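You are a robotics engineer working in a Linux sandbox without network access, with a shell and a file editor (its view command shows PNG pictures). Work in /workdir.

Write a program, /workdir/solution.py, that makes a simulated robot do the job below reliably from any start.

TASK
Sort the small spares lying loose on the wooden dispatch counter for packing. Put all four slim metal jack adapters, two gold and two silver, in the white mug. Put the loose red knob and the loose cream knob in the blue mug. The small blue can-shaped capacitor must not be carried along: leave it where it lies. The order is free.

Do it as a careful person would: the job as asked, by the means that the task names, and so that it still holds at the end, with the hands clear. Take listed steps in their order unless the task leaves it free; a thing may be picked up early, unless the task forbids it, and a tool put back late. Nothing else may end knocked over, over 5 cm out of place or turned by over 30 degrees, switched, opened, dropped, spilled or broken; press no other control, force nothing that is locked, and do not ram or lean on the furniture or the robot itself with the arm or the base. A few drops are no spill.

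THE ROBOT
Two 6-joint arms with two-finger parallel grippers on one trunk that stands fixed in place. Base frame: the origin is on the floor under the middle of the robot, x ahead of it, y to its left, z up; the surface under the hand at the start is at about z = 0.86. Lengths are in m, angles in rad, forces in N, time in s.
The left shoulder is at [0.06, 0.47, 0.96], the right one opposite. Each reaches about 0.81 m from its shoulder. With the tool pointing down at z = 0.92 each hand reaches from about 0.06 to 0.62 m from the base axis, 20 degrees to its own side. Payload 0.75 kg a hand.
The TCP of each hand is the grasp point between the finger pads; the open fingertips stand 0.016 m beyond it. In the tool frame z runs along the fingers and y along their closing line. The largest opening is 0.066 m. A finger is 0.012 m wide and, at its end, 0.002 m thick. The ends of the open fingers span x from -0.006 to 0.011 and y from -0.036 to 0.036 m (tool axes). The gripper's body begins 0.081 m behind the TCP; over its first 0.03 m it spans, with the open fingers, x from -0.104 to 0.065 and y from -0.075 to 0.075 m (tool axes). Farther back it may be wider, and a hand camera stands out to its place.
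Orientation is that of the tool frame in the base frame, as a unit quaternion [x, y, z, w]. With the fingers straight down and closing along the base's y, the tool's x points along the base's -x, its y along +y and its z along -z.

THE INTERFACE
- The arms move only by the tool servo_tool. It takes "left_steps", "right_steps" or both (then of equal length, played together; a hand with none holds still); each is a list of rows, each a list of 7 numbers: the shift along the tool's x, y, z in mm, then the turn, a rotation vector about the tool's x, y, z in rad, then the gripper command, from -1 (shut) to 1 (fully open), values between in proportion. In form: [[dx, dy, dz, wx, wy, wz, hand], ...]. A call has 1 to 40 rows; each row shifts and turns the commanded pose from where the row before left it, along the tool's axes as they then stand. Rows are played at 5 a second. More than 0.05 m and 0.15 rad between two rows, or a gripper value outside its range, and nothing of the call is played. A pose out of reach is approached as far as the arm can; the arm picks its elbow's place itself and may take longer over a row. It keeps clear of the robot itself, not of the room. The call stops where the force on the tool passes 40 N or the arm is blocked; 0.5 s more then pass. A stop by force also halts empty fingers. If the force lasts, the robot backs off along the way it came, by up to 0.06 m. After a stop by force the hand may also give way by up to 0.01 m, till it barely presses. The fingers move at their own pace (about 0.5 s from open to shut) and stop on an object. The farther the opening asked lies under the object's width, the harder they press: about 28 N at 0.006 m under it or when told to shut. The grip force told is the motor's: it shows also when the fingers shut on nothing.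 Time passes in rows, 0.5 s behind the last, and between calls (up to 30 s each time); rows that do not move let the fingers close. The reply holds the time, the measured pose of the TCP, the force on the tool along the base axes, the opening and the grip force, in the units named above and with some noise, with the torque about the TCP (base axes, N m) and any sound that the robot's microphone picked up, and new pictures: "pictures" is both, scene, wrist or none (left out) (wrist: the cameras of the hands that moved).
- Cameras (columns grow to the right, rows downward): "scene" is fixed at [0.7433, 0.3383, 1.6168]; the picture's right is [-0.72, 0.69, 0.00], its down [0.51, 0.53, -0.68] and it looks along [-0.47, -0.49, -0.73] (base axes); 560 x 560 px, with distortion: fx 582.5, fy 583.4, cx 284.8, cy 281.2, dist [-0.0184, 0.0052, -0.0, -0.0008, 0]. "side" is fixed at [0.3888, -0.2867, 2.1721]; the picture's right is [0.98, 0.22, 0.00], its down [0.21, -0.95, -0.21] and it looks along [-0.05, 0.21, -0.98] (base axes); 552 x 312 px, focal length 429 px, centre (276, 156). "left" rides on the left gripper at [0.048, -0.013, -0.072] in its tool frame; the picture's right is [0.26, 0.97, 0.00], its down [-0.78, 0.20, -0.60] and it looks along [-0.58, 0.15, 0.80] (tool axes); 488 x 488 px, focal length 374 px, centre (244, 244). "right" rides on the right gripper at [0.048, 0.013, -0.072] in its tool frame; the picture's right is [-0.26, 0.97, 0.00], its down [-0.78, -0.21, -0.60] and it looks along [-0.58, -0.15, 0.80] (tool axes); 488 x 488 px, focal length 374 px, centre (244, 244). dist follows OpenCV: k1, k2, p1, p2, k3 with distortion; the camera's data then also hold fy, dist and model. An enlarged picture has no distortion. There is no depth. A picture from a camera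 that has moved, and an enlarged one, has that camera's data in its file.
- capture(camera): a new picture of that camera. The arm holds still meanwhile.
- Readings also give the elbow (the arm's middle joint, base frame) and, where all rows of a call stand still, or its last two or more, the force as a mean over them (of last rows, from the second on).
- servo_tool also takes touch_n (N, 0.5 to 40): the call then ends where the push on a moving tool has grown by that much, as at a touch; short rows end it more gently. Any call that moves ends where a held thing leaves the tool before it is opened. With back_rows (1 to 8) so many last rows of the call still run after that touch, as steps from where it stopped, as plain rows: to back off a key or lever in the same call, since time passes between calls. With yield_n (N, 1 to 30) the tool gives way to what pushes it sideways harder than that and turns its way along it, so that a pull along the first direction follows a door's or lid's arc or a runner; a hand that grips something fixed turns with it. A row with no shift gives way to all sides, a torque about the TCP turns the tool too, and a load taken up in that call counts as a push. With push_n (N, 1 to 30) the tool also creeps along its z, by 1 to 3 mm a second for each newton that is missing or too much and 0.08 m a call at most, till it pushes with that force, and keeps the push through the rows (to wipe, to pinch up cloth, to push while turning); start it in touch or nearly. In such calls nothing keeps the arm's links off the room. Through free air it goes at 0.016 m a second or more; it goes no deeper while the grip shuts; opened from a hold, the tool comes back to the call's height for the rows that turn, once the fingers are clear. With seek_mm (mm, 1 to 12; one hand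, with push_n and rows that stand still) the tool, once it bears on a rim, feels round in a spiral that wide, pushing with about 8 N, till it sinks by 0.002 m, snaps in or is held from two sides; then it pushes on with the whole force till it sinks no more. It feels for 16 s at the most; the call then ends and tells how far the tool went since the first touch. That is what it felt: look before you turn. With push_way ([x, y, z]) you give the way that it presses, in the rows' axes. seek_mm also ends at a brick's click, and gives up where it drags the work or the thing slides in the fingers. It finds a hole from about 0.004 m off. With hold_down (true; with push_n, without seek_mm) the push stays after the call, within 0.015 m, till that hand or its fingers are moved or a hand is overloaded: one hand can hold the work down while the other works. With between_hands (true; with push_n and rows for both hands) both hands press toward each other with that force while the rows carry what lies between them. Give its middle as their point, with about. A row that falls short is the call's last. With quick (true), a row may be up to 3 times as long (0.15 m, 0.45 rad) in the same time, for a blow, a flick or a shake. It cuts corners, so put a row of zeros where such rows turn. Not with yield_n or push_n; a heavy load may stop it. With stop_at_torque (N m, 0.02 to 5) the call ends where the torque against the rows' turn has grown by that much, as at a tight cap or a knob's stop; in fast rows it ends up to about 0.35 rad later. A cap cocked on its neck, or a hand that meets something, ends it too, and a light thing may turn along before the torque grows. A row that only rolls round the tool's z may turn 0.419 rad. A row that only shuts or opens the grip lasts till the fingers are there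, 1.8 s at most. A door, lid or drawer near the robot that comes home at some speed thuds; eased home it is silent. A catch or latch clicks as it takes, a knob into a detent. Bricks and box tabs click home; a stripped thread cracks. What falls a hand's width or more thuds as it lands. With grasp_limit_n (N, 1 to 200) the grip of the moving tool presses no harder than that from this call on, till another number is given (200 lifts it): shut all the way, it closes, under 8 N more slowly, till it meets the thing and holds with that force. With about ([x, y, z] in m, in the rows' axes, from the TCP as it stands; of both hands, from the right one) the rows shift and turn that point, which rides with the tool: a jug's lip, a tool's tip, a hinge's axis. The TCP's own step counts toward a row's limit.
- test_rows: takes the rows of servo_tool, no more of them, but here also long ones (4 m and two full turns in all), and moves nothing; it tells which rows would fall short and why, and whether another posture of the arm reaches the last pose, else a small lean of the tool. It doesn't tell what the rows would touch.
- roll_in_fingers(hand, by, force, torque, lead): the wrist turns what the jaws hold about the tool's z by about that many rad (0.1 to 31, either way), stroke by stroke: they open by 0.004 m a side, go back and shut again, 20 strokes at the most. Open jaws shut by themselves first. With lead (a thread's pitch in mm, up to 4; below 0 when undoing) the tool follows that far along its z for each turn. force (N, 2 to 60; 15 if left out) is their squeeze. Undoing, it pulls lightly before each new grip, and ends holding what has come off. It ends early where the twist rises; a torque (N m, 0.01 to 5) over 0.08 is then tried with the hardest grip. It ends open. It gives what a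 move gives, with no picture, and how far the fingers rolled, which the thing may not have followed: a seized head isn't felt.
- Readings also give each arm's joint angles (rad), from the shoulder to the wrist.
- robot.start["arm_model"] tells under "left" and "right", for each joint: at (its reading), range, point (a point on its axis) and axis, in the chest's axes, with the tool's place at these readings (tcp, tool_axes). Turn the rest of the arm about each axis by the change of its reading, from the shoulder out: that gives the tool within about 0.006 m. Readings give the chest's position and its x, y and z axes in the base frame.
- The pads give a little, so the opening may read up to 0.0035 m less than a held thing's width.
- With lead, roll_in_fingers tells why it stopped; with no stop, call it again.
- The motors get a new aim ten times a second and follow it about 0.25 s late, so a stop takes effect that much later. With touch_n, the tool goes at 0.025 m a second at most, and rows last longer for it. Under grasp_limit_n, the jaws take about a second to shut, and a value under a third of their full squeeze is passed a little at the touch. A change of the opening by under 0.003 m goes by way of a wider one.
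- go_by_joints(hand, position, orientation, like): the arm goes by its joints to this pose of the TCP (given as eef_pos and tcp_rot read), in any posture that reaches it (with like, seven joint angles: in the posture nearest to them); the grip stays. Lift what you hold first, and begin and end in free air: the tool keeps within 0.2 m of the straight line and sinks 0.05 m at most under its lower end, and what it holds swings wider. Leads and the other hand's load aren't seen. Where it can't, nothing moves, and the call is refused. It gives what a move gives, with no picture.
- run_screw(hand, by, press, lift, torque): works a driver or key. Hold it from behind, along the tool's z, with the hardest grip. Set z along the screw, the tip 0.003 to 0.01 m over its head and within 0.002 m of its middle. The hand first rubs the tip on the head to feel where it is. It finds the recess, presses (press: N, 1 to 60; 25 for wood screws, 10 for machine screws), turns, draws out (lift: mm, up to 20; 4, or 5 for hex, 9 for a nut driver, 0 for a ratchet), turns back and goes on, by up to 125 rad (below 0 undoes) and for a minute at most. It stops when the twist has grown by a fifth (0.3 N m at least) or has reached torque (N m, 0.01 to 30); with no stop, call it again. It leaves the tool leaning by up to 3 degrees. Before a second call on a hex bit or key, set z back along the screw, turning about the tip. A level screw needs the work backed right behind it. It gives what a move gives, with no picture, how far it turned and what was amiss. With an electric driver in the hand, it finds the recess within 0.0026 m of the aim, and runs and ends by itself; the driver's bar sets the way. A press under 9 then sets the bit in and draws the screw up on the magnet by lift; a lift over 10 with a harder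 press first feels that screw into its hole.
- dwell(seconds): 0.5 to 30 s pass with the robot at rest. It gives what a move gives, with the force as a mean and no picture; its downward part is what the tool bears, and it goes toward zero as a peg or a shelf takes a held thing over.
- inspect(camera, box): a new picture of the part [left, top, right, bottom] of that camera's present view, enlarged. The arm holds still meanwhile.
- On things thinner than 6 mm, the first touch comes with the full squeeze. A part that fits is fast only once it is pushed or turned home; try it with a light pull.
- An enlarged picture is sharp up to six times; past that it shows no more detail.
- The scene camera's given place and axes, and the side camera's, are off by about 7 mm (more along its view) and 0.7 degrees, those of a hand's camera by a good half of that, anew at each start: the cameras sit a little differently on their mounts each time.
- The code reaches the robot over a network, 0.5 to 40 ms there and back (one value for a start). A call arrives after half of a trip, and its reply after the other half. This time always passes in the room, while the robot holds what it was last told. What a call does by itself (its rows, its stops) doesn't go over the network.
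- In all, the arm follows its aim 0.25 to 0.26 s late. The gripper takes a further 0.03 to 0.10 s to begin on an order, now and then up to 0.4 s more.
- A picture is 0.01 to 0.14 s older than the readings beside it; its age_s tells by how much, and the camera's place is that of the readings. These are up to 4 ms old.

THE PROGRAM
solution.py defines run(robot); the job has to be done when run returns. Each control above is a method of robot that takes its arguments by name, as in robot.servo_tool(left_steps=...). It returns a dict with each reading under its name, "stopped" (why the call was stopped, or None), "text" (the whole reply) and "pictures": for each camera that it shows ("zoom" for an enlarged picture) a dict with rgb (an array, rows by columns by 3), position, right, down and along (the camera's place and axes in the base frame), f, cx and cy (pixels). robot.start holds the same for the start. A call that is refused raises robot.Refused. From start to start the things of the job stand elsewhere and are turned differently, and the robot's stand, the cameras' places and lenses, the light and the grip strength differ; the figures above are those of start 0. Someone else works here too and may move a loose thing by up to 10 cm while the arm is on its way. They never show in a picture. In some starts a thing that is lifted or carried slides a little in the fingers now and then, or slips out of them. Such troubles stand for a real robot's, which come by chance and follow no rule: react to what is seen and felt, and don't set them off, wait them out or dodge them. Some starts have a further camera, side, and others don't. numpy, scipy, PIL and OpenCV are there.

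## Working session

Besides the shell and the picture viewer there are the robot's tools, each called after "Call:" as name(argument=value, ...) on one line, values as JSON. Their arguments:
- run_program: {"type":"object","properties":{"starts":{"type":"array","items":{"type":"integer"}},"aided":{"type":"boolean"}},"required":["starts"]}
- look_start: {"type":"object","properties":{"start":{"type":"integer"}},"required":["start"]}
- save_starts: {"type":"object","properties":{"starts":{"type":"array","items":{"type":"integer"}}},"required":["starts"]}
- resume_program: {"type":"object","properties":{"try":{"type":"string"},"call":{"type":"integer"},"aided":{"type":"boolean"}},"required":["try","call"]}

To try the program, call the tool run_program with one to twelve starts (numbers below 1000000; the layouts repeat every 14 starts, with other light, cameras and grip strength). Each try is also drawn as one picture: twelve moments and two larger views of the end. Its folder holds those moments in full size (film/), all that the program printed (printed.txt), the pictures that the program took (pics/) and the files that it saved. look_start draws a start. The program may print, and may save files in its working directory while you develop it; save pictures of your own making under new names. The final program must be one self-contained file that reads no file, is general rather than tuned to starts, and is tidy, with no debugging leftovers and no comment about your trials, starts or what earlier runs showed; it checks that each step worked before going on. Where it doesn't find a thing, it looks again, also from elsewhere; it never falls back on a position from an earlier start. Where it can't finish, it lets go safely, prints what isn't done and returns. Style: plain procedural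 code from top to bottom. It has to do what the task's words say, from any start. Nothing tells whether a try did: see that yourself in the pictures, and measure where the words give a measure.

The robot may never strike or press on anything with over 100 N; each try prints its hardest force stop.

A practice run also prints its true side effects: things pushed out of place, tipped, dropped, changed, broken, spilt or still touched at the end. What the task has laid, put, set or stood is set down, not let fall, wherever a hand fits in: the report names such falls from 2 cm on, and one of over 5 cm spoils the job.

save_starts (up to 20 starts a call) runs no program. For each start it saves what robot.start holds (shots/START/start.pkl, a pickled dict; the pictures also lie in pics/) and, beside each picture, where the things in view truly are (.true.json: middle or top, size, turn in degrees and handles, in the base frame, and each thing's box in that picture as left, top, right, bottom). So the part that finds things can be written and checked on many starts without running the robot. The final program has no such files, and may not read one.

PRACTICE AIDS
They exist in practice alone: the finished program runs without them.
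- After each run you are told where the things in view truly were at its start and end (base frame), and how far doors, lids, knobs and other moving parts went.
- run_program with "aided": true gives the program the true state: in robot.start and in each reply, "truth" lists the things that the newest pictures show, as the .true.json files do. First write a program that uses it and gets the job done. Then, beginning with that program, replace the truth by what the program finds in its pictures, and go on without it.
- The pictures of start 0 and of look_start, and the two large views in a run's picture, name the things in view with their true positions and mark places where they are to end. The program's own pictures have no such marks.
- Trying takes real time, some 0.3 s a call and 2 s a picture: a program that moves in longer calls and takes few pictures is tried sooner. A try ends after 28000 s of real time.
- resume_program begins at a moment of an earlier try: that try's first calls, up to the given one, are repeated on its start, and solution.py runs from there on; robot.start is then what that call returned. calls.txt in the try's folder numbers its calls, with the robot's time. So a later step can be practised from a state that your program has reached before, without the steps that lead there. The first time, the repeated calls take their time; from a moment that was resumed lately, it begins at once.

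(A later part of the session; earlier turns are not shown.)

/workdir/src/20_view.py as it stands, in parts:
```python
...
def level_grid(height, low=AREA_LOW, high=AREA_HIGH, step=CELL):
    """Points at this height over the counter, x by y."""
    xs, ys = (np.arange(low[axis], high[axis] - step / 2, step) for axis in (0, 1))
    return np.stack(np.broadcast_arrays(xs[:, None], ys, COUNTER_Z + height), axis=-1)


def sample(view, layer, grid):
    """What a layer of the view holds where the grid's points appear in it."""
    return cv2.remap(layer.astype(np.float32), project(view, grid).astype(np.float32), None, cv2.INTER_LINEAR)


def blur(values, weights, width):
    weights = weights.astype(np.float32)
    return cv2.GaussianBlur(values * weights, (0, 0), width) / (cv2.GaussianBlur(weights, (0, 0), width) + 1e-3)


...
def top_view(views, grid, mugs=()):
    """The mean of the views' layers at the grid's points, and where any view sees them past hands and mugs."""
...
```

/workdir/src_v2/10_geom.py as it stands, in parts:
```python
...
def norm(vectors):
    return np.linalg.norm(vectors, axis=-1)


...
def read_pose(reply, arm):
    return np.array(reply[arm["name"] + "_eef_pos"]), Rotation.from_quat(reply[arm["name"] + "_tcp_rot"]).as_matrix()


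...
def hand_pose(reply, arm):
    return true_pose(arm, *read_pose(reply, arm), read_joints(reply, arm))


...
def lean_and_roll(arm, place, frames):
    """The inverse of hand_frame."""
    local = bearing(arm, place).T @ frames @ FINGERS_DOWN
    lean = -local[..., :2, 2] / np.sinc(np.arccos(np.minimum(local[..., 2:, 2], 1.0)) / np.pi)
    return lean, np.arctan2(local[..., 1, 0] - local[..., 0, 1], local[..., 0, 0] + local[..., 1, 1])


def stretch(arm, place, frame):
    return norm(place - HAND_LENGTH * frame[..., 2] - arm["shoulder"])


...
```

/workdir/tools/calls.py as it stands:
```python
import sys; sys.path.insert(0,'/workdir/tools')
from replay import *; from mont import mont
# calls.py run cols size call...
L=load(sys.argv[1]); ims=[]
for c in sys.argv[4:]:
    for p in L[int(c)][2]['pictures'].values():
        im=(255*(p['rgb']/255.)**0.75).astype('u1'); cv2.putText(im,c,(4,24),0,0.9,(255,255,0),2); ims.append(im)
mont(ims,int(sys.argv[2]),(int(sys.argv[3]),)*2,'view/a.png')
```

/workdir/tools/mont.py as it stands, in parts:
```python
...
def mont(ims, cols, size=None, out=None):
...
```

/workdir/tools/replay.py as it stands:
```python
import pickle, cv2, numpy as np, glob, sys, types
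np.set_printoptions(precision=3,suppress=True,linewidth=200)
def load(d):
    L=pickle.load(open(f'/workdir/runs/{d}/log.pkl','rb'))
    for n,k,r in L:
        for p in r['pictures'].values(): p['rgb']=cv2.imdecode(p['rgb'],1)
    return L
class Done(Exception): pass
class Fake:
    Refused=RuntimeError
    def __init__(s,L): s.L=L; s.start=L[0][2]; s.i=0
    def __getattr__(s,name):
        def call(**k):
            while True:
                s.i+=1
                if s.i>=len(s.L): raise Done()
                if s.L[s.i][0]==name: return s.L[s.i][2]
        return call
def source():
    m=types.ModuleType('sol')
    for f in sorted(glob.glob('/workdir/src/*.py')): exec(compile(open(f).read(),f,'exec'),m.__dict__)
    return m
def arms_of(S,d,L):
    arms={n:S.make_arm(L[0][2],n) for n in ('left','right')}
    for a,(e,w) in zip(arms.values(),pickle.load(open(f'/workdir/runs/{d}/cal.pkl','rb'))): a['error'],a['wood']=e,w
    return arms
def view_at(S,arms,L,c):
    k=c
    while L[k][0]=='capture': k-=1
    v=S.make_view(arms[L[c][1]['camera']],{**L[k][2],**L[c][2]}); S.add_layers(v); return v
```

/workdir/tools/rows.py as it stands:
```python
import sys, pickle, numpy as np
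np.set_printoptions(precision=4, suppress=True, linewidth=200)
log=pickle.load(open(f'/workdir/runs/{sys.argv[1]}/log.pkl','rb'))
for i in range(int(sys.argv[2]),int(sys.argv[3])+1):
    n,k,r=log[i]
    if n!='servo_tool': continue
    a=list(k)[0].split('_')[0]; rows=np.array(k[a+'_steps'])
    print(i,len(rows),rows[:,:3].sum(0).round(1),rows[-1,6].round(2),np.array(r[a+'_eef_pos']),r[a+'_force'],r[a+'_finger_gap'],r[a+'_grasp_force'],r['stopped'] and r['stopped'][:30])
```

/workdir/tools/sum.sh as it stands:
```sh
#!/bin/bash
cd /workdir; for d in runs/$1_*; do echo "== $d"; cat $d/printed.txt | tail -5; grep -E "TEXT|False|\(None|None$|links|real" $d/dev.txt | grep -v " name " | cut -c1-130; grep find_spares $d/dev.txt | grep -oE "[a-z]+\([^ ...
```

Call:
run_program(starts=[66,74,79,80,86,88,89,92,97,98])

```text
start 66: the program ran to its end; ended at 426 s after 246 calls; force stops 1, the hardest at 40 N; side effects: none; picture: runs/010_start66/film.png
truly, at the start (base frame, m): jack adapter middle [0.409, 0.028, 0.866], turned -139.0 degrees; mug middle [0.59, -0.09, 0.907], turned -8.0 degrees; jack adapter middle [0.394, -0.039, 0.866], turned -89.0 degrees; jack adapter middle [0.366, -0.084, 0.866], turned -87.0 degrees; jack adapter middle [0.447, -0.078, 0.866], turned -73.0 degrees; spare knob middle [0.48, 0.049, 0.869], turned 2.0 degrees; mug middle [0.57, 0.079, 0.907], turned 90.0 degrees; spare knob middle [0.503, 0.202, 0.869], turned 123.0 degrees; capacitor middle [0.322, 0.162, 0.869], turned 178.0 degrees; rubber stamp middle [0.41, 0.18, 0.896], turned 90.0 degrees; tape box middle [0.43, -0.335, 0.87], turned 94.0 degrees; ink pad middle [0.41, 0.32, 0.866], turned 93.0 degrees; scale tare button middle [0.584, 0.2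, 0.909], slid to -0.0 (shut 0.0, open 0.004)
truly, at the end (base frame, m): jack adapter middle [0.575, -0.1, 0.873], turned 109.0 degrees; mug middle [0.59, -0.09, 0.907], turned -8.0 degrees; jack adapter middle [0.562, -0.078, 0.88], turned 128.0 degrees; jack adapter middle [0.571, -0.085, 0.873], turned -69.0 degrees; jack adapter middle [0.575, -0.092, 0.883], turned -71.0 degrees; spare knob middle [0.583, 0.051, 0.876], turned -4.0 degrees; mug middle [0.57, 0.079, 0.907], turned 90.0 degrees; spare knob middle [0.565, 0.074, 0.876], turned -127.0 degrees; capacitor middle [0.322, 0.162, 0.869], turned 178.0 degrees; dispatch card middle [0.41, 0.6, 0.86], turned 90.0 degrees; tape box middle [0.43, -0.335, 0.87], turned 94.0 degrees; ink pad middle [0.41, 0.32, 0.866], turned 93.0 degrees; wrapper power switch middle [0.537, -0.61, 0.899], turned to -0.0 degrees (shut 0.0, open 38.0); compact disc case middle [0.43, -0.72, 0.865], turned 100.0 degrees; wrapper seal button middle [0.546, -0.67, 0.903], slid to -0.0 (shut 0.0, open 0.004); rubber stamp middle [0.41, 0.18, 0.896], turned 90.0 degrees
truly, parts that move: scale tare button slides from 0 (shut) to 4 (open) mm: -0 at the start, -0 to -0 on the way, -0 at the end; wrapper power switch turns from 0 (shut) to 38 (open) degrees: -0 at the start, -0 to -0 on the way, -0 at the end; printer print button slides from 0 (shut) to 4 (open) mm: -0 at the start, -0 to -0 on the way, -0 at the end; rewinder feed reel turns from 0 (shut) to 360 (open) degrees: 0 at the start, 0 to 0 on the way, 0 at the end; top shirt drawer slides from 0 (shut) to 368 (open) mm: 0 at the start, 0 to 0 on the way, 0 at the end; rewinder crank turns from 0 (shut) to 360 (open) degrees: 0 at the start, 0 to 0 on the way, 0 at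 the end; shrink wrapper hood turns from 0 (shut) to 70 (open) degrees: -0 at the start, -0 to -0 on the way, -0 at the end; wrapper seal button slides from 0 (shut) to 4 (open) mm: -0 at the start, -0 to -0 on the way, -0 at the end

start 74: the program ran to its end; ended at 414 s after 229 calls; force stops 0; side effects: none; picture: runs/010_start74/film.png
truly, at the start (base frame, m): jack adapter middle [0.453, -0.157, 0.866], turned 29.0 degrees; mug middle [0.571, -0.243, 0.907], turned 0.0 degrees; jack adapter middle [0.395, -0.163, 0.866], turned -17.0 degrees; jack adapter middle [0.468, -0.214, 0.866], turned 69.0 degrees; jack adapter middle [0.331, -0.245, 0.866], turned -171.0 degrees; spare knob middle [0.347, -0.088, 0.869], turned 49.0 degrees; mug middle [0.573, 0.047, 0.907], turned -35.0 degrees; spare knob middle [0.467, 0.091, 0.869], turned -129.0 degrees; capacitor middle [0.34, 0.078, 0.869], turned 159.0 degrees; ink pad middle [0.41, 0.37, 0.866], turned 93.0 degrees; dispatch card middle [0.41, 0.65, 0.86], turned 90.0 degrees; rubber stamp middle [0.41, 0.23, 0.896], turned 90.0 degrees; tape box middle [0.43, -0.453, 0.87], turned 94.0 degrees; scale tare button middle [0.584, 0.25, 0.909], slid to -0.0 (shut 0.0, open 0.004)
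truly, at the end (base frame, m): jack adapter middle [0.548, -0.231, 0.877], turned 83.0 degrees; mug middle [0.571, -0.243, 0.907], turned 0.0 degrees; jack adapter middle [0.562, -0.253, 0.887], turned -78.0 degrees; jack adapter middle [0.551, -0.248, 0.873], turned -126.0 degrees; jack adapter middle [0.556, -0.241, 0.883], turned -68.0 degrees; spare knob middle [0.568, 0.048, 0.876], turned 70.0 degrees; mug middle [0.573, 0.047, 0.907], turned -35.0 degrees; spare knob middle [0.556, 0.076, 0.878], turned -139.0 degrees; capacitor middle [0.34, 0.078, 0.869], turned 159.0 degrees; tape box middle [0.43, -0.453, 0.87], turned 94.0 degrees; ink pad middle [0.41, 0.37, 0.866], turned 93.0 degrees; dispatch card middle [0.41, 0.65, 0.86], turned 90.0 degrees; compact disc case middle [0.43, -0.67, 0.865], turned 100.0 degrees; wrapper power switch middle [0.537, -0.56, 0.899], turned to -0.0 degrees (shut 0.0, open 38.0); wrapper seal button middle [0.546, -0.62, 0.903], slid to -0.0 (shut 0.0, open 0.004); rubber stamp middle [0.41, 0.23, 0.896], turned 90.0 degrees
truly, parts that move: scale tare button slides from 0 (shut) to 4 (open) mm: -0 at the start, -0 to -0 on the way, -0 at the end; wrapper power switch turns from 0 (shut) to 38 (open) degrees: -0 at the start, -0 to -0 on the way, -0 at the end; wrapper seal button slides from 0 (shut) to 4 (open) mm: -0 at the start, -0 to -0 on the way, -0 at the end; rewinder feed reel turns from 0 (shut) to 360 (open) degrees: 0 at the start, 0 to 0 on the way, 0 at the end; rewinder crank turns from 0 (shut) to 360 (open) degrees: 0 at the start, 0 to 0 on the way, 0 at the end; shrink wrapper hood turns from 0 (shut) to 70 (open) degrees: -0 at the start, -0 to -0 on the way, -0 at the end; top shirt drawer slides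 from 0 (shut) to 368 (open) mm: 0 at the start, 0 to 0 on the way, 0 at the end

start 79: the program ran to its end; ended at 727 s after 412 calls; force stops 0; side effects: none; picture: runs/010_start79/film.png
truly, at the start (base frame, m): jack adapter middle [0.397, -0.034, 0.866], turned -2.0 degrees; mug middle [0.572, -0.177, 0.907], turned 121.0 degrees; jack adapter middle [0.47, -0.286, 0.866], turned -101.0 degrees; jack adapter middle [0.338, -0.185, 0.866], turned 92.0 degrees; jack adapter middle [0.383, -0.122, 0.866], turned -152.0 degrees; spare knob middle [0.463, -0.18, 0.869], turned -67.0 degrees; mug middle [0.561, 0.055, 0.907], turned 97.0 degrees; spare knob middle [0.325, -0.037, 0.869], turned -166.0 degrees; capacitor middle [0.375, 0.035, 0.869], turned -45.0 degrees; ink pad middle [0.41, 0.37, 0.866], turned 93.0 degrees; tape box middle [0.43, -0.415, 0.87], turned 94.0 degrees; dispatch card middle [0.41, 0.65, 0.86], turned 90.0 degrees; rubber stamp middle [0.41, 0.23, 0.896], turned 90.0 degrees; scale tare button middle [0.584, 0.25, 0.909], slid to -0.0 (shut 0.0, open 0.004); printer print button middle [0.715, 0.635, 0.974], slid to -0.0 (shut 0.0, open 0.004); parcel scale middle [0.71, 0.35, 0.887], turned -90.0 degrees
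truly, at the end (base frame, m): jack adapter middle [0.593, -0.097, 0.873], turned 135.0 degrees; mug middle [0.593, -0.089, 0.907], turned 116.0 degrees; jack adapter middle [0.603, -0.104, 0.877], turned -64.0 degrees; jack adapter middle [0.606, -0.113, 0.886], turned -82.0 degrees; jack adapter middle [0.6, -0.117, 0.874], turned -51.0 degrees; spare knob middle [0.558, 0.052, 0.878], turned 45.0 degrees; mug middle [0.561, 0.055, 0.907], turned 97.0 degrees; spare knob middle [0.559, 0.018, 0.878], turned 134.0 degrees; capacitor middle [0.375, 0.035, 0.869], turned -45.0 degrees; tape box middle [0.43, -0.415, 0.87], turned 94.0 degrees; ink pad middle [0.41, 0.37, 0.866], turned 93.0 degrees; dispatch card middle [0.41, 0.65, 0.86], turned 90.0 degrees; compact disc case middle [0.43, -0.67, 0.865], turned 100.0 degrees; wrapper power switch middle [0.537, -0.56, 0.899], turned to -0.0 degrees (shut 0.0, open 38.0); wrapper seal button middle [0.546, -0.62, 0.903], slid to -0.0 (shut 0.0, open 0.004); rubber stamp middle [0.41, 0.23, 0.896], turned 90.0 degrees
truly, parts that move: scale tare button slides from 0 (shut) to 4 (open) mm: -0 at the start, -0 to -0 on the way, -0 at the end; printer print button slides from 0 (shut) to 4 (open) mm: -0 at the start, -0 to -0 on the way, -0 at the end; wrapper seal button slides from 0 (shut) to 4 (open) mm: -0 at the start, -0 to -0 on the way, -0 at the end; top label drawer slides from 0 (shut) to 368 (open) mm: 0 at the start, 0 to 0 on the way, 0 at the end; rewinder feed reel turns from 0 (shut) to 360 (open) degrees: 0 at the start, 0 to 0 on the way, 0 at the end; top shirt drawer slides from 0 (shut) to 368 (open) mm: 0 at the start, 0 to 0 on the way, 0 at the end; rewinder crank turns from 0 (shut) to 360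 (open) degrees: 0 at the start, 0 to 0 on the way, 0 at the end; shrink wrapper hood turns from 0 (shut) to 70 (open) degrees: -0 at the start, -0 to -0 on the way, -0 at the end

start 80: the program ran to its end; ended at 344 s after 201 calls; force stops 1, the hardest at 40 N; side effects: none; picture: runs/010_start80/film.png
truly, at the start (base frame, m): jack adapter middle [0.409, 0.028, 0.866], turned -139.0 degrees; mug middle [0.59, -0.09, 0.907], turned -8.0 degrees; jack adapter middle [0.394, -0.039, 0.866], turned -89.0 degrees; jack adapter middle [0.366, -0.084, 0.866], turned -87.0 degrees; jack adapter middle [0.447, -0.078, 0.866], turned -73.0 degrees; spare knob middle [0.48, 0.049, 0.869], turned 2.0 degrees; mug middle [0.57, 0.079, 0.907], turned 90.0 degrees; spare knob middle [0.503, 0.202, 0.869], turned 123.0 degrees; capacitor middle [0.322, 0.162, 0.869], turned 178.0 degrees; rubber stamp middle [0.41, 0.18, 0.896], turned 90.0 degrees; ink pad middle [0.41, 0.32, 0.866], turned 93.0 degrees; tape box middle [0.43, -0.336, 0.87], turned 94.0 degrees; scale tare button middle [0.584, 0.2, 0.909], slid to -0.0 (shut 0.0, open 0.004)
truly, at the end (base frame, m): jack adapter middle [0.57, -0.1, 0.873], turned 86.0 degrees; mug middle [0.59, -0.09, 0.907], turned -8.0 degrees; jack adapter middle [0.574, -0.088, 0.876], turned -92.0 degrees; jack adapter middle [0.576, -0.061, 0.896], turned 178.0 degrees; jack adapter middle [0.567, -0.077, 0.873], turned -74.0 degrees; spare knob middle [0.563, 0.06, 0.876], turned -33.0 degrees; mug middle [0.57, 0.079, 0.907], turned 90.0 degrees; spare knob middle [0.587, 0.056, 0.878], turned 157.0 degrees; capacitor middle [0.322, 0.162, 0.869], turned 178.0 degrees; dispatch card middle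 [0.41, 0.6, 0.86], turned 90.0 degrees; tape box middle [0.43, -0.336, 0.87], turned 94.0 degrees; ink pad middle [0.41, 0.32, 0.866], turned 93.0 degrees; wrapper power switch middle [0.537, -0.61, 0.899], turned to -0.0 degrees (shut 0.0, open 38.0); compact disc case middle [0.43, -0.72, 0.865], turned 100.0 degrees; wrapper seal button middle [0.546, -0.67, 0.903], slid to -0.0 (shut 0.0, open 0.004); rubber stamp middle [0.41, 0.18, 0.896], turned 90.0 degrees
truly, parts that move: scale tare button slides from 0 (shut) to 4 (open) mm: -0 at the start, -0 to -0 on the way, -0 at the end; wrapper power switch turns from 0 (shut) to 38 (open) degrees: -0 at the start, -0 to -0 on the way, -0 at the end; rewinder feed reel turns from 0 (shut) to 360 (open) degrees: 0 at the start, 0 to 0 on the way, 0 at the end; rewinder crank turns from 0 (shut) to 360 (open) degrees: 0 at the start, 0 to 0 on the way, 0 at the end; top shirt drawer slides from 0 (shut) to 368 (open) mm: 0 at the start, 0 to 0 on the way, 0 at the end; shrink wrapper hood turns from 0 (shut) to 70 (open) degrees: -0 at the start, -0 to -0 on the way, -0 at the end; wrapper seal button slides from 0 (shut) to 4 (open) mm: -0 at the start, -0 to -0 on the way, -0 at the end

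start 86: the program ran to its end; ended at 339 s after 193 calls; force stops 0; side effects: none; picture: runs/010_start86/film.png
truly, at the start (base frame, m): jack adapter middle [0.396, -0.045, 0.866], turned -45.0 degrees; mug middle [0.549, -0.267, 0.907], turned 159.0 degrees; jack adapter middle [0.404, -0.235, 0.866], turned 86.0 degrees; jack adapter middle [0.429, -0.316, 0.866], turned 98.0 degrees; jack adapter middle [0.454, -0.169, 0.866], turned -122.0 degrees; spare knob middle [0.522, -0.14, 0.869], turned 137.0 degrees; mug middle [0.549, 0.058, 0.907], turned -85.0 degrees; spare knob middle [0.473, 0.04, 0.869], turned 172.0 degrees; capacitor middle [0.324, 0.093, 0.869], turned 149.0 degrees; ink pad middle [0.41, 0.37, 0.866], turned 93.0 degrees; dispatch card middle [0.41, 0.65, 0.86], turned 90.0 degrees; tape box middle [0.43, -0.44, 0.87], turned 94.0 degrees; rubber stamp middle [0.41, 0.23, 0.896], turned 90.0 degrees; scale tare button middle [0.584, 0.25, 0.909], slid to -0.0 (shut 0.0, open 0.004); printer print button middle [0.715, 0.635, 0.974], slid to -0.0 (shut 0.0, open 0.004); parcel scale middle [0.71, 0.35, 0.887], turned -90.0 degrees
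truly, at the end (base frame, m): jack adapter middle [0.565, -0.285, 0.873], turned -92.0 degrees; mug middle [0.549, -0.267, 0.907], turned 160.0 degrees; jack adapter middle [0.569, -0.273, 0.875], turned -81.0 degrees; jack adapter middle [0.571, -0.272, 0.887], turned -124.0 degrees; jack adapter middle [0.562, -0.262, 0.873], turned -75.0 degrees; spare knob middle [0.539, 0.081, 0.878], turned 17.0 degrees; mug middle [0.549, 0.058, 0.907], turned -85.0 degrees; spare knob middle [0.562, 0.067, 0.876], turned 139.0 degrees; capacitor middle [0.324, 0.093, 0.869], turned 149.0 degrees; tape box middle [0.43, -0.44, 0.87], turned 94.0 degrees; ink pad middle [0.41, 0.37, 0.866], turned 93.0 degrees; dispatch card middle [0.41, 0.65, 0.86], turned 90.0 degrees; compact disc case middle [0.43, -0.67, 0.865], turned 100.0 degrees; wrapper power switch middle [0.537, -0.56, 0.899], turned to -0.0 degrees (shut 0.0, open 38.0); wrapper seal button middle [0.546, -0.62, 0.903], slid to -0.0 (shut 0.0, open 0.004); rubber stamp middle [0.41, 0.23, 0.896], turned 90.0 degrees
truly, parts that move: scale tare button slides from 0 (shut) to 4 (open) mm: -0 at the start, -0 to -0 on the way, -0 at the end; printer print button slides from 0 (shut) to 4 (open) mm: -0 at the start, -0 to -0 on the way, -0 at the end; top label drawer slides from 0 (shut) to 368 (open) mm: 0 at the start, 0 to 0 on the way, 0 at the end; rewinder feed reel turns from 0 (shut) to 360 (open) degrees: 0 at the start, 0 to 0 on the way, 0 at the end; rewinder crank turns from 0 (shut) to 360 (open) degrees: 0 at the start, 0 to 0 on the way, 0 at the end; top shirt drawer slides from 0 (shut) to 368 (open) mm: 0 at the start, 0 to 0 on the way, 0 at the end; shrink wrapper hood turns from 0 (shut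) to 70 (open) degrees: -0 at the start, -0 to -0 on the way, -0 at the end; wrapper power switch turns from 0 (shut) to 38 (open) degrees: -0 at the start, -0 to -0 on the way, -0 at the end

start 88: the program ran to its end; ended at 331 s after 194 calls; force stops 0; side effects: none; picture: runs/010_start88/film.png
truly, at the start (base frame, m): jack adapter middle [0.453, -0.157, 0.866], turned 29.0 degrees; mug middle [0.571, -0.243, 0.907], turned 0.0 degrees; jack adapter middle [0.395, -0.163, 0.866], turned -17.0 degrees; jack adapter middle [0.468, -0.214, 0.866], turned 69.0 degrees; jack adapter middle [0.331, -0.245, 0.866], turned -171.0 degrees; spare knob middle [0.347, -0.088, 0.869], turned 49.0 degrees; mug middle [0.573, 0.047, 0.907], turned -35.0 degrees; spare knob middle [0.467, 0.091, 0.869], turned -129.0 degrees; capacitor middle [0.34, 0.078, 0.869], turned 159.0 degrees; ink pad middle [0.41, 0.37, 0.866], turned 93.0 degrees; dispatch card middle [0.41, 0.65, 0.86], turned 90.0 degrees; rubber stamp middle [0.41, 0.23, 0.896], turned 90.0 degrees; tape box middle [0.43, -0.452, 0.87], turned 94.0 degrees; scale tare button middle [0.584, 0.25, 0.909], slid to -0.0 (shut 0.0, open 0.004)
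truly, at the end (base frame, m): jack adapter middle [0.555, -0.245, 0.873], turned -53.0 degrees; mug middle [0.571, -0.243, 0.907], turned 0.0 degrees; jack adapter middle [0.555, -0.244, 0.886], turned -58.0 degrees; jack adapter middle [0.545, -0.245, 0.878], turned 23.0 degrees; jack adapter middle [0.546, -0.233, 0.887], turned -26.0 degrees; spare knob middle [0.559, 0.049, 0.876], turned 69.0 degrees; mug middle [0.573, 0.047, 0.907], turned -35.0 degrees; spare knob middle [0.575, 0.071, 0.883], turned 178.0 degrees; capacitor middle [0.34, 0.078, 0.869], turned 159.0 degrees; tape box middle [0.43, -0.452, 0.87], turned 94.0 degrees; ink pad middle [0.41, 0.37, 0.866], turned 93.0 degrees; compact disc case middle [0.43, -0.67, 0.865], turned 100.0 degrees; wrapper power switch middle [0.537, -0.56, 0.899], turned to -0.0 degrees (shut 0.0, open 38.0); wrapper seal button middle [0.546, -0.62, 0.903], slid to -0.0 (shut 0.0, open 0.004); rubber stamp middle [0.41, 0.23, 0.896], turned 90.0 degrees; scale tare button middle [0.584, 0.25, 0.909], slid to -0.0 (shut 0.0, open 0.004)
truly, parts that move: scale tare button slides from 0 (shut) to 4 (open) mm: -0 at the start, -0 to -0 on the way, -0 at the end; top label drawer slides from 0 (shut) to 368 (open) mm: 0 at the start, 0 to 0 on the way, 0 at the end; rewinder feed reel turns from 0 (shut) to 360 (open) degrees: 0 at the start, 0 to 0 on the way, 0 at the end; rewinder crank turns from 0 (shut) to 360 (open) degrees: 0 at the start, 0 to 0 on the way, 0 at the end; top shirt drawer slides from 0 (shut) to 368 (open) mm: 0 at the start, 0 to 0 on the way, 0 at the end; shrink wrapper hood turns from 0 (shut) to 70 (open) degrees: -0 at the start, -0 to -0 on the way, -0 at the end; wrapper power switch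 turns from 0 (shut) to 38 (open) degrees: -0 at the start, -0 to -0 on the way, -0 at the end; wrapper seal button slides from 0 (shut) to 4 (open) mm: -0 at the start, -0 to -0 on the way, -0 at the end

start 89: the program ran to its end; ended at 472 s after 265 calls; force stops 0; side effects: none; picture: runs/010_start89/film.png
truly, at the start (base frame, m): jack adapter middle [0.373, -0.196, 0.866], turned 119.0 degrees; mug middle [0.57, -0.293, 0.907], turned -90.0 degrees; jack adapter middle [0.42, -0.301, 0.866], turned 61.0 degrees; jack adapter middle [0.336, -0.286, 0.866], turned 144.0 degrees; jack adapter middle [0.394, -0.07, 0.866], turned 33.0 degrees; spare knob middle [0.444, -0.157, 0.869], turned -60.0 degrees; mug middle [0.565, 0.031, 0.907], turned 147.0 degrees; spare knob middle [0.424, 0.099, 0.869], turned -147.0 degrees; capacitor middle [0.4, 0.01, 0.869], turned 30.0 degrees; ink pad middle [0.41, 0.37, 0.866], turned 93.0 degrees; tape box middle [0.43, -0.471, 0.87], turned 94.0 degrees; dispatch card middle [0.41, 0.65, 0.86], turned 90.0 degrees; rubber stamp middle [0.41, 0.23, 0.896], turned 90.0 degrees; scale tare button middle [0.584, 0.25, 0.909], slid to -0.0 (shut 0.0, open 0.004); wrapper power switch middle [0.537, -0.56, 0.899], turned to -0.0 degrees (shut 0.0, open 38.0); printer print button middle [0.715, 0.635, 0.974], slid to -0.0 (shut 0.0, open 0.004)
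truly, at the end (base frame, m): jack adapter middle [0.53, -0.315, 0.873], turned -75.0 degrees; mug middle [0.531, -0.343, 0.907], turned -98.0 degrees; jack adapter middle [0.537, -0.325, 0.88], turned -101.0 degrees; jack adapter middle [0.521, -0.328, 0.878], turned 14.0 degrees; jack adapter middle [0.535, -0.314, 0.887], turned -97.0 degrees; spare knob middle [0.593, 0.024, 0.876], turned -16.0 degrees; mug middle [0.565, 0.031, 0.907], turned 147.0 degrees; spare knob middle [0.564, 0.017, 0.878], turned -94.0 degrees; capacitor middle [0.4, 0.01, 0.869], turned 30.0 degrees; tape box middle [0.43, -0.471, 0.87], turned 94.0 degrees; ink pad middle [0.41, 0.37, 0.866], turned 93.0 degrees; dispatch card middle [0.41, 0.65, 0.86], turned 90.0 degrees; compact disc case middle [0.43, -0.67, 0.865], turned 100.0 degrees; wrapper power switch middle [0.537, -0.56, 0.899], turned to -0.0 degrees (shut 0.0, open 38.0); rubber stamp middle [0.41, 0.23, 0.896], turned 90.0 degrees; wrapper seal button middle [0.546, -0.62, 0.903], slid to -0.0 (shut 0.0, open 0.004)
truly, parts that move: scale tare button slides from 0 (shut) to 4 (open) mm: -0 at the start, -0 to -0 on the way, -0 at the end; wrapper power switch turns from 0 (shut) to 38 (open) degrees: -0 at the start, -0 to -0 on the way, -0 at the end; printer print button slides from 0 (shut) to 4 (open) mm: -0 at the start, -0 to -0 on the way, -0 at the end; rewinder feed reel turns from 0 (shut) to 360 (open) degrees: 0 at the start, 0 to 0 on the way, 0 at the end; top label drawer slides from 0 (shut) to 368 (open) mm: 0 at the start, 0 to 0 on the way, 0 at the end; top shirt drawer slides from 0 (shut) to 368 (open) mm: 0 at the start, 0 to 0 on the way, 0 at the end; rewinder crank turns from 0 (shut)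 to 360 (open) degrees: 0 at the start, 0 to 0 on the way, 0 at the end; shrink wrapper hood turns from 0 (shut) to 70 (open) degrees: -0 at the start, -0 to -0 on the way, -0 at the end

start 92: the program ran to its end; ended at 386 s after 229 calls; force stops 0; side effects: none; picture: runs/010_start92/film.png
truly, at the start (base frame, m): jack adapter middle [0.579, -0.041, 0.866], turned 29.0 degrees; mug middle [0.613, -0.168, 0.907], turned -90.0 degrees; jack adapter middle [0.507, -0.125, 0.866], turned 177.0 degrees; jack adapter middle [0.34, -0.114, 0.866], turned -9.0 degrees; jack adapter middle [0.397, -0.013, 0.866], turned -114.0 degrees; spare knob middle [0.486, -0.055, 0.869], turned 163.0 degrees; mug middle [0.613, 0.068, 0.907], turned 90.0 degrees; spare knob middle [0.471, 0.113, 0.869], turned -141.0 degrees; capacitor middle [0.326, 0.14, 0.869], turned 178.0 degrees; rubber stamp middle [0.41, 0.23, 0.896], turned 90.0 degrees; tape box middle [0.473, -0.347, 0.87], turned 94.0 degrees; ink pad middle [0.41, 0.37, 0.866], turned 93.0 degrees; scale tare button middle [0.584, 0.25, 0.909], slid to -0.0 (shut 0.0, open 0.004)
truly, at the end (base frame, m): jack adapter middle [0.59, -0.14, 0.896], turned 121.0 degrees; mug middle [0.613, -0.168, 0.907], turned -90.0 degrees; jack adapter middle [0.611, -0.162, 0.875], turned -94.0 degrees; jack adapter middle [0.607, -0.142, 0.873], turned -75.0 degrees; jack adapter middle [0.617, -0.151, 0.878], turned -81.0 degrees; spare knob middle [0.569, 0.102, 0.876], turned -179.0 degrees; mug middle [0.56, 0.125, 0.907], turned 96.0 degrees; spare knob middle [0.543, 0.111, 0.878], turned -98.0 degrees; capacitor middle [0.326, 0.14, 0.869], turned 178.0 degrees; ink pad middle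 [0.41, 0.37, 0.866], turned 93.0 degrees; dispatch card middle [0.41, 0.65, 0.86], turned 90.0 degrees; compact disc case middle [0.43, -0.67, 0.865], turned 100.0 degrees; tape box middle [0.473, -0.347, 0.87], turned 94.0 degrees; wrapper power switch middle [0.537, -0.56, 0.899], turned to -0.0 degrees (shut 0.0, open 38.0); wrapper seal button middle [0.546, -0.62, 0.903], slid to -0.0 (shut 0.0, open 0.004); rubber stamp middle [0.41, 0.23, 0.896], turned 90.0 degrees
truly, parts that move: scale tare button slides from 0 (shut) to 4 (open) mm: -0 at the start, -0 to -0 on the way, -0 at the end; wrapper seal button slides from 0 (shut) to 4 (open) mm: -0 at the start, -0 to -0 on the way, -0 at the end; top label drawer slides from 0 (shut) to 368 (open) mm: 0 at the start, 0 to 0 on the way, 0 at the end; printer print button slides from 0 (shut) to 4 (open) mm: -0 at the start, -0 to -0 on the way, -0 at the end; rewinder feed reel turns from 0 (shut) to 360 (open) degrees: 0 at the start, 0 to 0 on the way, 0 at the end; top shirt drawer slides from 0 (shut) to 368 (open) mm: 0 at the start, 0 to 0 on the way, 0 at the end; rewinder crank turns from 0 (shut) to 360 (open) degrees: 0 at the start, 0 to 0 on the way, 0 at the end; shrink wrapper hood turns from 0 (shut) to 70 (open) degrees: -0 at the start, -0 to -0 on the way, -0 at the end

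start 97: the program ran to its end; ended at 404 s after 234 calls; force stops 0; side effects: none; picture: runs/010_start97/film.png
truly, at the start (base frame, m): jack adapter middle [0.366, -0.191, 0.866], turned -87.0 degrees; mug middle [0.583, -0.215, 0.907], turned -51.0 degrees; jack adapter middle [0.533, -0.33, 0.866], turned 31.0 degrees; jack adapter middle [0.425, -0.26, 0.866], turned 86.0 degrees; jack adapter middle [0.383, -0.038, 0.866], turned -137.0 degrees; spare knob middle [0.462, -0.172, 0.869], turned -14.0 degrees; mug middle [0.582, -0.038, 0.907], turned 71.0 degrees; spare knob middle [0.447, 0.112, 0.869], turned 144.0 degrees; capacitor middle [0.396, -0.1, 0.869], turned 87.0 degrees; ink pad middle [0.41, 0.37, 0.866], turned 93.0 degrees; dispatch card middle [0.41, 0.65, 0.86], turned 90.0 degrees; rubber stamp middle [0.41, 0.23, 0.896], turned 90.0 degrees; tape box middle [0.43, -0.468, 0.87], turned 94.0 degrees; scale tare button middle [0.584, 0.25, 0.909], slid to -0.0 (shut 0.0, open 0.004)
truly, at the end (base frame, m): jack adapter middle [0.574, -0.175, 0.896], turned 61.0 degrees; mug middle [0.583, -0.215, 0.907], turned -51.0 degrees; jack adapter middle [0.573, -0.21, 0.873], turned 93.0 degrees; jack adapter middle [0.567, -0.192, 0.873], turned -65.0 degrees; jack adapter middle [0.575, -0.2, 0.88], turned -94.0 degrees; spare knob middle [0.559, -0.053, 0.876], turned -33.0 degrees; mug middle [0.582, -0.038, 0.907], turned 71.0 degrees; spare knob middle [0.596, -0.057, 0.878], turned 69.0 degrees; capacitor middle [0.396, -0.1, 0.869], turned 87.0 degrees; tape box middle [0.43, -0.468, 0.87], turned 94.0 degrees; ink pad middle [0.41, 0.37, 0.866], turned 93.0 degrees; dispatch card middle [0.41, 0.65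, 0.86], turned 90.0 degrees; compact disc case middle [0.43, -0.67, 0.865], turned 100.0 degrees; wrapper power switch middle [0.537, -0.56, 0.899], turned to -0.0 degrees (shut 0.0, open 38.0); rubber stamp middle [0.41, 0.23, 0.896], turned 90.0 degrees; wrapper seal button middle [0.546, -0.62, 0.903], slid to -0.0 (shut 0.0, open 0.004)
truly, parts that move: scale tare button slides from 0 (shut) to 4 (open) mm: -0 at the start, -0 to -0 on the way, -0 at the end; top label drawer slides from 0 (shut) to 368 (open) mm: 0 at the start, 0 to 0 on the way, 0 at the end; printer print button slides from 0 (shut) to 4 (open) mm: -0 at the start, -0 to -0 on the way, -0 at the end; rewinder feed reel turns from 0 (shut) to 360 (open) degrees: 0 at the start, 0 to 0 on the way, 0 at the end; top shirt drawer slides from 0 (shut) to 368 (open) mm: 0 at the start, 0 to 0 on the way, 0 at the end; rewinder crank turns from 0 (shut) to 360 (open) degrees: 0 at the start, 0 to 0 on the way, 0 at the end; shrink wrapper hood turns from 0 (shut) to 70 (open) degrees: -0 at the start, -0 to -0 on the way, -0 at the end; mailer cupboard door turns from 0 (shut) to 105 (open) degrees: 0 at the start, 0 to 0 on the way, 0 at the end

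start 98: the program ran to its end; ended at 421 s after 237 calls; force stops 0; side effects: none; picture: runs/010_start98/film.png
truly, at the start (base frame, m): jack adapter middle [0.43, -0.134, 0.866], turned -72.0 degrees; mug middle [0.584, -0.12, 0.907], turned 27.0 degrees; jack adapter middle [0.49, -0.082, 0.866], turned 175.0 degrees; jack adapter middle [0.343, -0.263, 0.866], turned -100.0 degrees; jack adapter middle [0.33, -0.041, 0.866], turned 46.0 degrees; spare knob middle [0.459, 0.014, 0.869], turned -90.0 degrees; mug middle [0.58, 0.047, 0.907], turned -45.0 degrees; spare knob middle [0.428, 0.113, 0.869], turned -27.0 degrees; capacitor middle [0.365, 0.083, 0.869], turned 17.0 degrees; rubber stamp middle [0.41, 0.23, 0.896], turned 90.0 degrees; tape box middle [0.43, -0.388, 0.87], turned 94.0 degrees; ink pad middle [0.41, 0.37, 0.866], turned 93.0 degrees; scale tare button middle [0.584, 0.25, 0.909], slid to -0.0 (shut 0.0, open 0.004)
truly, at the end (base frame, m): jack adapter middle [0.558, -0.121, 0.877], turned -19.0 degrees; mug middle [0.584, -0.12, 0.907], turned 27.0 degrees; jack adapter middle [0.566, -0.138, 0.873], turned 75.0 degrees; jack adapter middle [0.568, -0.128, 0.879], turned 163.0 degrees; jack adapter middle [0.57, -0.124, 0.89], turned -60.0 degrees; spare knob middle [0.583, 0.05, 0.876], turned -109.0 degrees; mug middle [0.58, 0.047, 0.907], turned -45.0 degrees; spare knob middle [0.559, 0.066, 0.876], turned 154.0 degrees; capacitor middle [0.365, 0.083, 0.869], turned 17.0 degrees; tape box middle [0.43, -0.388, 0.87], turned 94.0 degrees; ink pad middle [0.41, 0.37, 0.866], turned 93.0 degrees; dispatch card middle [0.41, 0.65, 0.86], turned 90.0 degrees; compact disc case middle [0.43, -0.67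, 0.865], turned 100.0 degrees; wrapper power switch middle [0.537, -0.56, 0.899], turned to -0.0 degrees (shut 0.0, open 38.0); wrapper seal button middle [0.546, -0.62, 0.903], slid to -0.0 (shut 0.0, open 0.004); rubber stamp middle [0.41, 0.23, 0.896], turned 90.0 degrees
truly, parts that move: scale tare button slides from 0 (shut) to 4 (open) mm: -0 at the start, -0 to -0 on the way, -0 at the end; top label drawer slides from 0 (shut) to 368 (open) mm: 0 at the start, 0 to 0 on the way, 0 at the end; rewinder feed reel turns from 0 (shut) to 360 (open) degrees: 0 at the start, 0 to 0 on the way, 0 at the end; top shirt drawer slides from 0 (shut) to 368 (open) mm: 0 at the start, 0 to 0 on the way, 0 at the end; rewinder crank turns from 0 (shut) to 360 (open) degrees: 0 at the start, 0 to 0 on the way, 0 at the end; shrink wrapper hood turns from 0 (shut) to 70 (open) degrees: -0 at the start, -0 to -0 on the way, -0 at the end; wrapper power switch turns from 0 (shut) to 38 (open) degrees: -0 at the start, -0 to -0 on the way, -0 at the end; wrapper seal button slides from 0 (shut) to 4 (open) mm: -0 at the start, -0 to -0 on the way, -0 at the end
```

```bash
cd /workdir; tools/sum.sh 010
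```

```text
== runs/010_start66
[30 t=49.2] calibrate links 81 marks 3694 miss 0.30
[41 t=78.1]    TEXT ['stopped in row 2 (right hand): the force on the tool passed its limit at 40 N (the readings are from after t
[41 t=78.1] put_in False
[246 t=426.0] real 776 cpu 26
cream(506,201,0)0.69 | mug 0.75 0.77 | chg 0.3 0.329 
== runs/010_start74
[30 t=49.0] calibrate links 85 marks 4114 miss 0.36
[99 t=186.2] still_there False
[101 t=189.7] pick_up (False, 0.0261)
[229 t=413.6] real 787 cpu 27
silver(724,255,180)0.57 | mug 0.58 0.6 | chg 0.262 0.363 
== runs/010_start79
[30 t=49.1] calibrate links 80 marks 3971 miss 0.26
[32 t=60.9] check_mug (None, 0.33)
[97 t=179.7] check_mug (None, 0.43)
[97 t=179.7] put_in False
[157 t=290.2] check_mug (None, 0.41)
[157 t=290.2] put_in False
[165 t=304.7] settle False n=6 err [1.3 1.3 4.4]
[177 t=317.9] settle False n=8 err [1.  0.8 4.9]
[180 t=323.4] set_down False
[290 t=509.3] check_mug (None, 0.4)
[290 t=509.3] put_in False
[412 t=727.4] real 1344 cpu 44
cream(330,-33,0)0.64 silver(724,255,180)0.47 cream(330,-33,0)0.66 gold(331,-182,0)0.64 cream(330,-34,0)0.59 silver(724,259,180)0.57 cream(330,-33,0)0.64 | mug 0.41 0.57 | chg 0.37 0.419 
== runs/010_start80
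[30 t=50.4] calibrate links 79 marks 3798 miss 0.32
[41 t=79.2]    TEXT ['stopped in row 2 (right hand): the force on the tool passed its limit at 40 N (the readings are from after t
[201 t=343.8] real 688 cpu 21
| mug 0.72 0.77 | chg 0.371 0.414 
== runs/010_start86
[30 t=48.3] calibrate links 81 marks 4041 miss 0.29
[193 t=339.5] real 655 cpu 21
gold(428,-320,10)0.67 | mug 0.85 0.86 | chg 0.1 0.401 
== runs/010_start88
[30 t=49.0] calibrate links 84 marks 4114 miss 0.33
[194 t=331.2] real 629 cpu 22
| mug 0.58 0.6 | chg 0.382 0.501 
== runs/010_start89
[30 t=48.8] calibrate links 81 marks 3958 miss 0.31
[32 t=60.9] check_mug (None, 0.77)
[152 t=279.2] check_mug (None, 0.38)
[265 t=472.0] real 859 cpu 32
silver(723,263,180)0.49 silver(723,269,180)0.56 | mug 0.6 0.68 | chg 0.277 0.362 
== runs/010_start92
[30 t=48.8] calibrate links 80 marks 4055 miss 0.27
[121 t=200.7] check_mug (None, 0.89)
[229 t=386.4] real 758 cpu 26
silver(720,248,180)0.51 | mug 0.62 0.63 | chg 0.14 0.359 
== runs/010_start97
[30 t=48.6] calibrate links 81 marks 4036 miss 0.38
[56 t=105.8] still_there False
[58 t=109.2] pick_up (False, 0.0258)
[234 t=404.1] real 727 cpu 26
silver(723,261,180)0.47 | mug 0.59 0.63 | chg 0.236 0.546 
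== runs/010_start98
[30 t=49.6] calibrate links 73 marks 3557 miss 0.31
[107 t=187.7]    TEXT ['stopped in row 10 (right hand): the held thing left the tool; the commanded pose is now the measured one']
[109 t=190.2] pick_up (False, 0.0261)
[237 t=421.4] real 757 cpu 27
silver(326,-32,-45)0.65 silver(325,-31,-45)0.67 | mug 0.76 0.77 | chg 0.251 0.314 
```

```bash
cd /workdir; python3 tools/rows.py 010_start66 39 44; python3 tools/rows.py 010_start80 39 44; grep plan_move runs/010_start66/dev.txt | head -1; sed -n '/\[8[0-9] /,/\[18[0-9] /p' runs/010_start79/dev.txt | grep -v " name " | cut -c1-150; sed -n '/\[14[0-9] /,/\[18[0-9] /p' runs/010_start89/dev.txt | grep -v " name " | cut -c1-150; python3 tools/calls.py 010_start79 4 340 95 97 157 290; mv view/a.png view/b.png;  python3 tools/calls.py 010_start89 1 340 152; python3 -c "
import cv2,numpy as np; cv2.imwrite('view/a.png',np.hstack([cv2.imread('view/b.png'),cv2.imread('view/a.png')]))"
```

```text
39 10 [ -50.6  -22.1 -134.9] -1.0 [0.4195 0.0177 0.9964] [26.2, 28.2, 7.6] 0.0114 30.9 None
40 2 [ -9.9  -6.6 -25.3] -1.0 [0.4193 0.0187 1.0234] [23.0, 26.1, 7.1] 0.0114 30.9 None
41 36 [-38.5 -58.7 -66.3] -1.0 [0.4197 0.0179 1.0274] [-17.9, -19.0, -11.5] 0.0114 30.9 stopped in row 2 (right hand):
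42 3 [-17.4  21.1  17.7] -1.0 [0.3921 0.0233 1.0176] [-16.0, -19.4, -8.0] 0.0114 32.0 None
43 9 [ 40.2  16.6 107.7] -1.0 [0.3918 0.0242 0.9071] [5.5, 2.2, 5.9] 0.0114 31.4 None
44 3 [ 6.8  0.9 18.8] -1.0 [0.3909 0.0244 0.8858] [2.8, 4.1, 5.9] 0.0114 30.8 None
39 4 [0. 0. 0.] -1.0 [0.417  0.0152 0.8777] [-6.7, -7.6, 3.5] 0.0112 33.0 None
40 10 [ -41.9  -22.9 -138.5] -1.0 [0.416  0.0178 0.9932] [15.9, 19.3, 1.5] 0.0112 33.1 None
41 2 [ -9.5  -7.3 -28.9] -1.0 [0.4166 0.0179 1.0119] [0.1, -0.9, 3.8] 0.0112 33.0 stopped in row 2 (right hand):
42 10 [134.8  58.3 -37.2] -1.0 [ 0.519  -0.0989  1.0087] [20.7, 20.2, 5.3] 0.0112 32.8 None
44 6 [41.  -2.  32.8] -1.0 [ 0.5699 -0.0874  1.0226] [9.2, 8.8, 8.2] 0.0112 32.8 None
[30 t=49.2] plan_move gold(422,15,130)0.87 right grasp [ 8 19 78] release [  30   10 -150]
[81 t=144.4] settle True n=5 err [-0.3  0.5  1.5]
[83 t=147.4] put_in True
[85 t=152.5] check_mug (array([-1.,  1.,  0.]), 0.83)
[85 t=152.5] changed_share (0.433, 7.31)
[85 t=152.5] plan_move silver(395,-134,115)0.81 right grasp [ 0  0 70] release [  35   10 -150]
[88 t=163.2] still_there True
[91 t=166.1] settle True n=3 err [ 0.7 -0.2 -0.4]
[93 t=170.1] pick_up (True, 0.0114)
[95 t=177.5] check_mug (array([0., 1., 0.]), 0.96)
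[97 t=179.7] check_mug (None, 0.43)
[97 t=179.7] put_in False
[105 t=194.8] settle True n=5 err [ 0.5 -0.   2.2]
[107 t=199.3] set_down True
[137 t=252.1] find_mugs {'blue': ([567.0, 41.0], 93), 'white': ([605.0, -101.0], 108)}
[137 t=252.1] find_spares silver(443,-41,115)0.79 red(467,-176,0)0.75 silver(490,-286,170)0.72 gold(331,-182,0)0.64 cream(330,-34,0)0.59
[137 t=252.1] survey (True, 2, None)
[137 t=252.1] plan_move silver(443,-41,115)0.79 right grasp [ 0  0 66] release [  35   10 -150]
[139 t=259.8] check_mug (array([0., 1., 0.]), 0.85)
[142 t=269.5] still_there True
[151 t=276.6] settle True n=9 err [-0.3 -0.   0.3]
[153 t=280.7] pick_up (True, 0.0115)
[155 t=288.0] check_mug (array([0., 1., 0.]), 1.0)
[157 t=290.2] check_mug (None, 0.41)
[157 t=290.2] put_in False
[165 t=304.7] settle False n=6 err [1.3 1.3 4.4]
[177 t=317.9] settle False n=8 err [1.  0.8 4.9]
[180 t=323.4] set_down False
[140 t=261.0] check_mug (array([-2.,  1.,  0.]), 0.97)
[142 t=262.8] check_mug (array([-1.,  1.,  0.]), 0.99)
[146 t=266.8] settle True n=4 err [-1.1  0.9 -1.3]
[148 t=270.1] put_in True
[150 t=275.0] check_mug (array([-2.,  1.,  0.]), 0.92)
[150 t=275.0] changed_share (0.558, 6.43)
[150 t=275.0] plan_move red(448,-149,0)0.78 right grasp [0 0 0] release [50  0  0]
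[152 t=279.2] check_mug (None, 0.38)
[182 t=331.9] find_mugs {'blue': ([580.0, 32.0], 147), 'white': ([541.0, -315.0], -102)}
```

View /workdir/view/a.png

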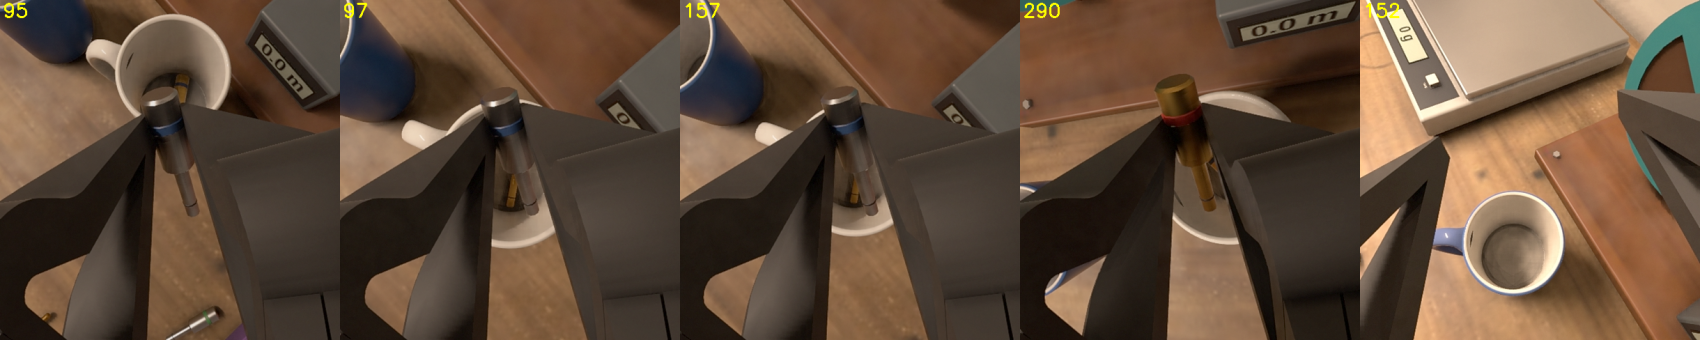

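```bash
cd /workdir; cat > /tmp/a.py <<'E'
import sys; sys.path.insert(0,'/workdir/tools')
from replay import *; from mont import mont
S=source(); R=[]
for d in sorted(glob.glob('/workdir/runs/010*')):
    name=d.split('/')[-1]; L=pickle.load(open(d+'/log.pkl','rb')); arms=arms_of(S,name,L)
    for n,k,r in L:
        if n=='servo_tool':
            a=arms[list(k)[0].split('_')[0]]; p,f=S.read_pose(r,a)
            if p[2]>0.9: R.append((S.stretch(a,p,f),S.norm(np.array(r[a['name']+'_force'])),S.stretch(a,*S.hand_pose(r,a))))
R=np.array(R)
for lo in np.arange(.56,.606,.005):
    m=(R[:,0]>lo)&(R[:,0]<lo+.005)
    if m.any(): print('%.3f'%lo,m.sum(),np.percentile(R[m,1],[50,90,100]))
print(np.percentile((R[:,0]-R[:,2])[R[:,0]>.58],[0,10,50,90,100]))
ims=[]
for d,c in (('010_start89',152),('010_start89',150),('010_start79',97)):
    L=load(d); arms=arms_of(S,d,L); v=S.view_at(S,arms,L,c)
    p={152:[.580,.032],150:[.541,-.315],97:[.605,-.101]}[c]; p=np.array(p); g=S.level_grid(S.MUG_HEIGHT,p-.06,p+.06)
    r,y,b,u,seen=S.top_view([v],g); ridge=seen*np.clip((b-S.blur(b,seen,3))/.1,-1,1)
    print(c,v['place'],np.degrees(np.hstack(S.lean_and_roll(v['arm'],*S.hand_pose(v['reply'],v['arm'])))))
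    ims+=[S.sample(v,v['rgb'],g).astype('u1')]+[np.dstack([np.clip(x,0,255).astype('u1')]*3) for x in (128+127*ridge,np.where(seen,255*u,128))]
mont(ims,9,(170,170),'view/a.png')
E
python3 /tmp/a.py
```

```text
0.560 104 [12.714 26.64  31.868]
0.565 75 [14.561 26.619 32.622]
0.570 77 [16.367 26.346 30.389]
0.575 56 [19.017 28.684 30.811]
0.580 78 [13.163 26.778 30.038]
0.585 59 [20.414 32.516 34.543]
0.590 148 [20.851 33.887 39.236]
0.595 51 [21.193 34.343 35.648]
0.600 1 [7.122 7.122 7.122]
[-0.003 -0.001 -0.     0.002  0.003]Traceback (most recent call last):
  File "/tmp/a.py", line 17, in <module>
    L=load(d); arms=arms_of(S,d,L); v=S.view_at(S,arms,L,c)
                                      ^^^^^^^^^
AttributeError: module 'sol' has no attribute 'view_at'
```

View /workdir/view/a.png

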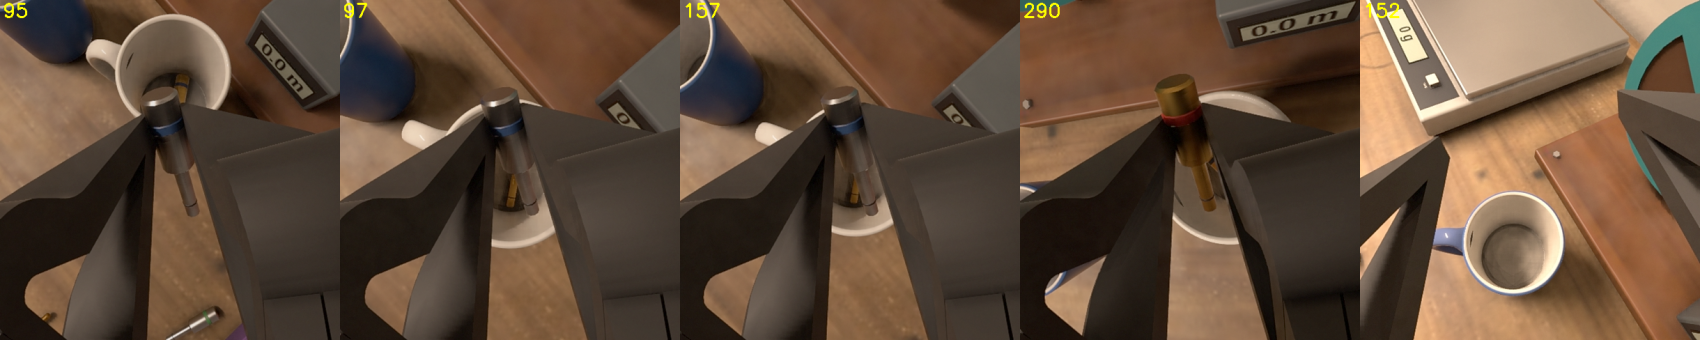

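```bash
cd /workdir; sed -i 's/S.view_at/view_at/; /^for lo/,/^print(np.perc/d' /tmp/a.py; python3 /tmp/a.py
```

```text
152 [ 0.562 -0.002  1.149] [  58.132   18.91  -143.999]
150 [ 0.547 -0.325  1.105] [  32.634   17.496 -147.956]
97 [ 0.607 -0.101  1.093] [  35.707    9.861 -150.382]
```

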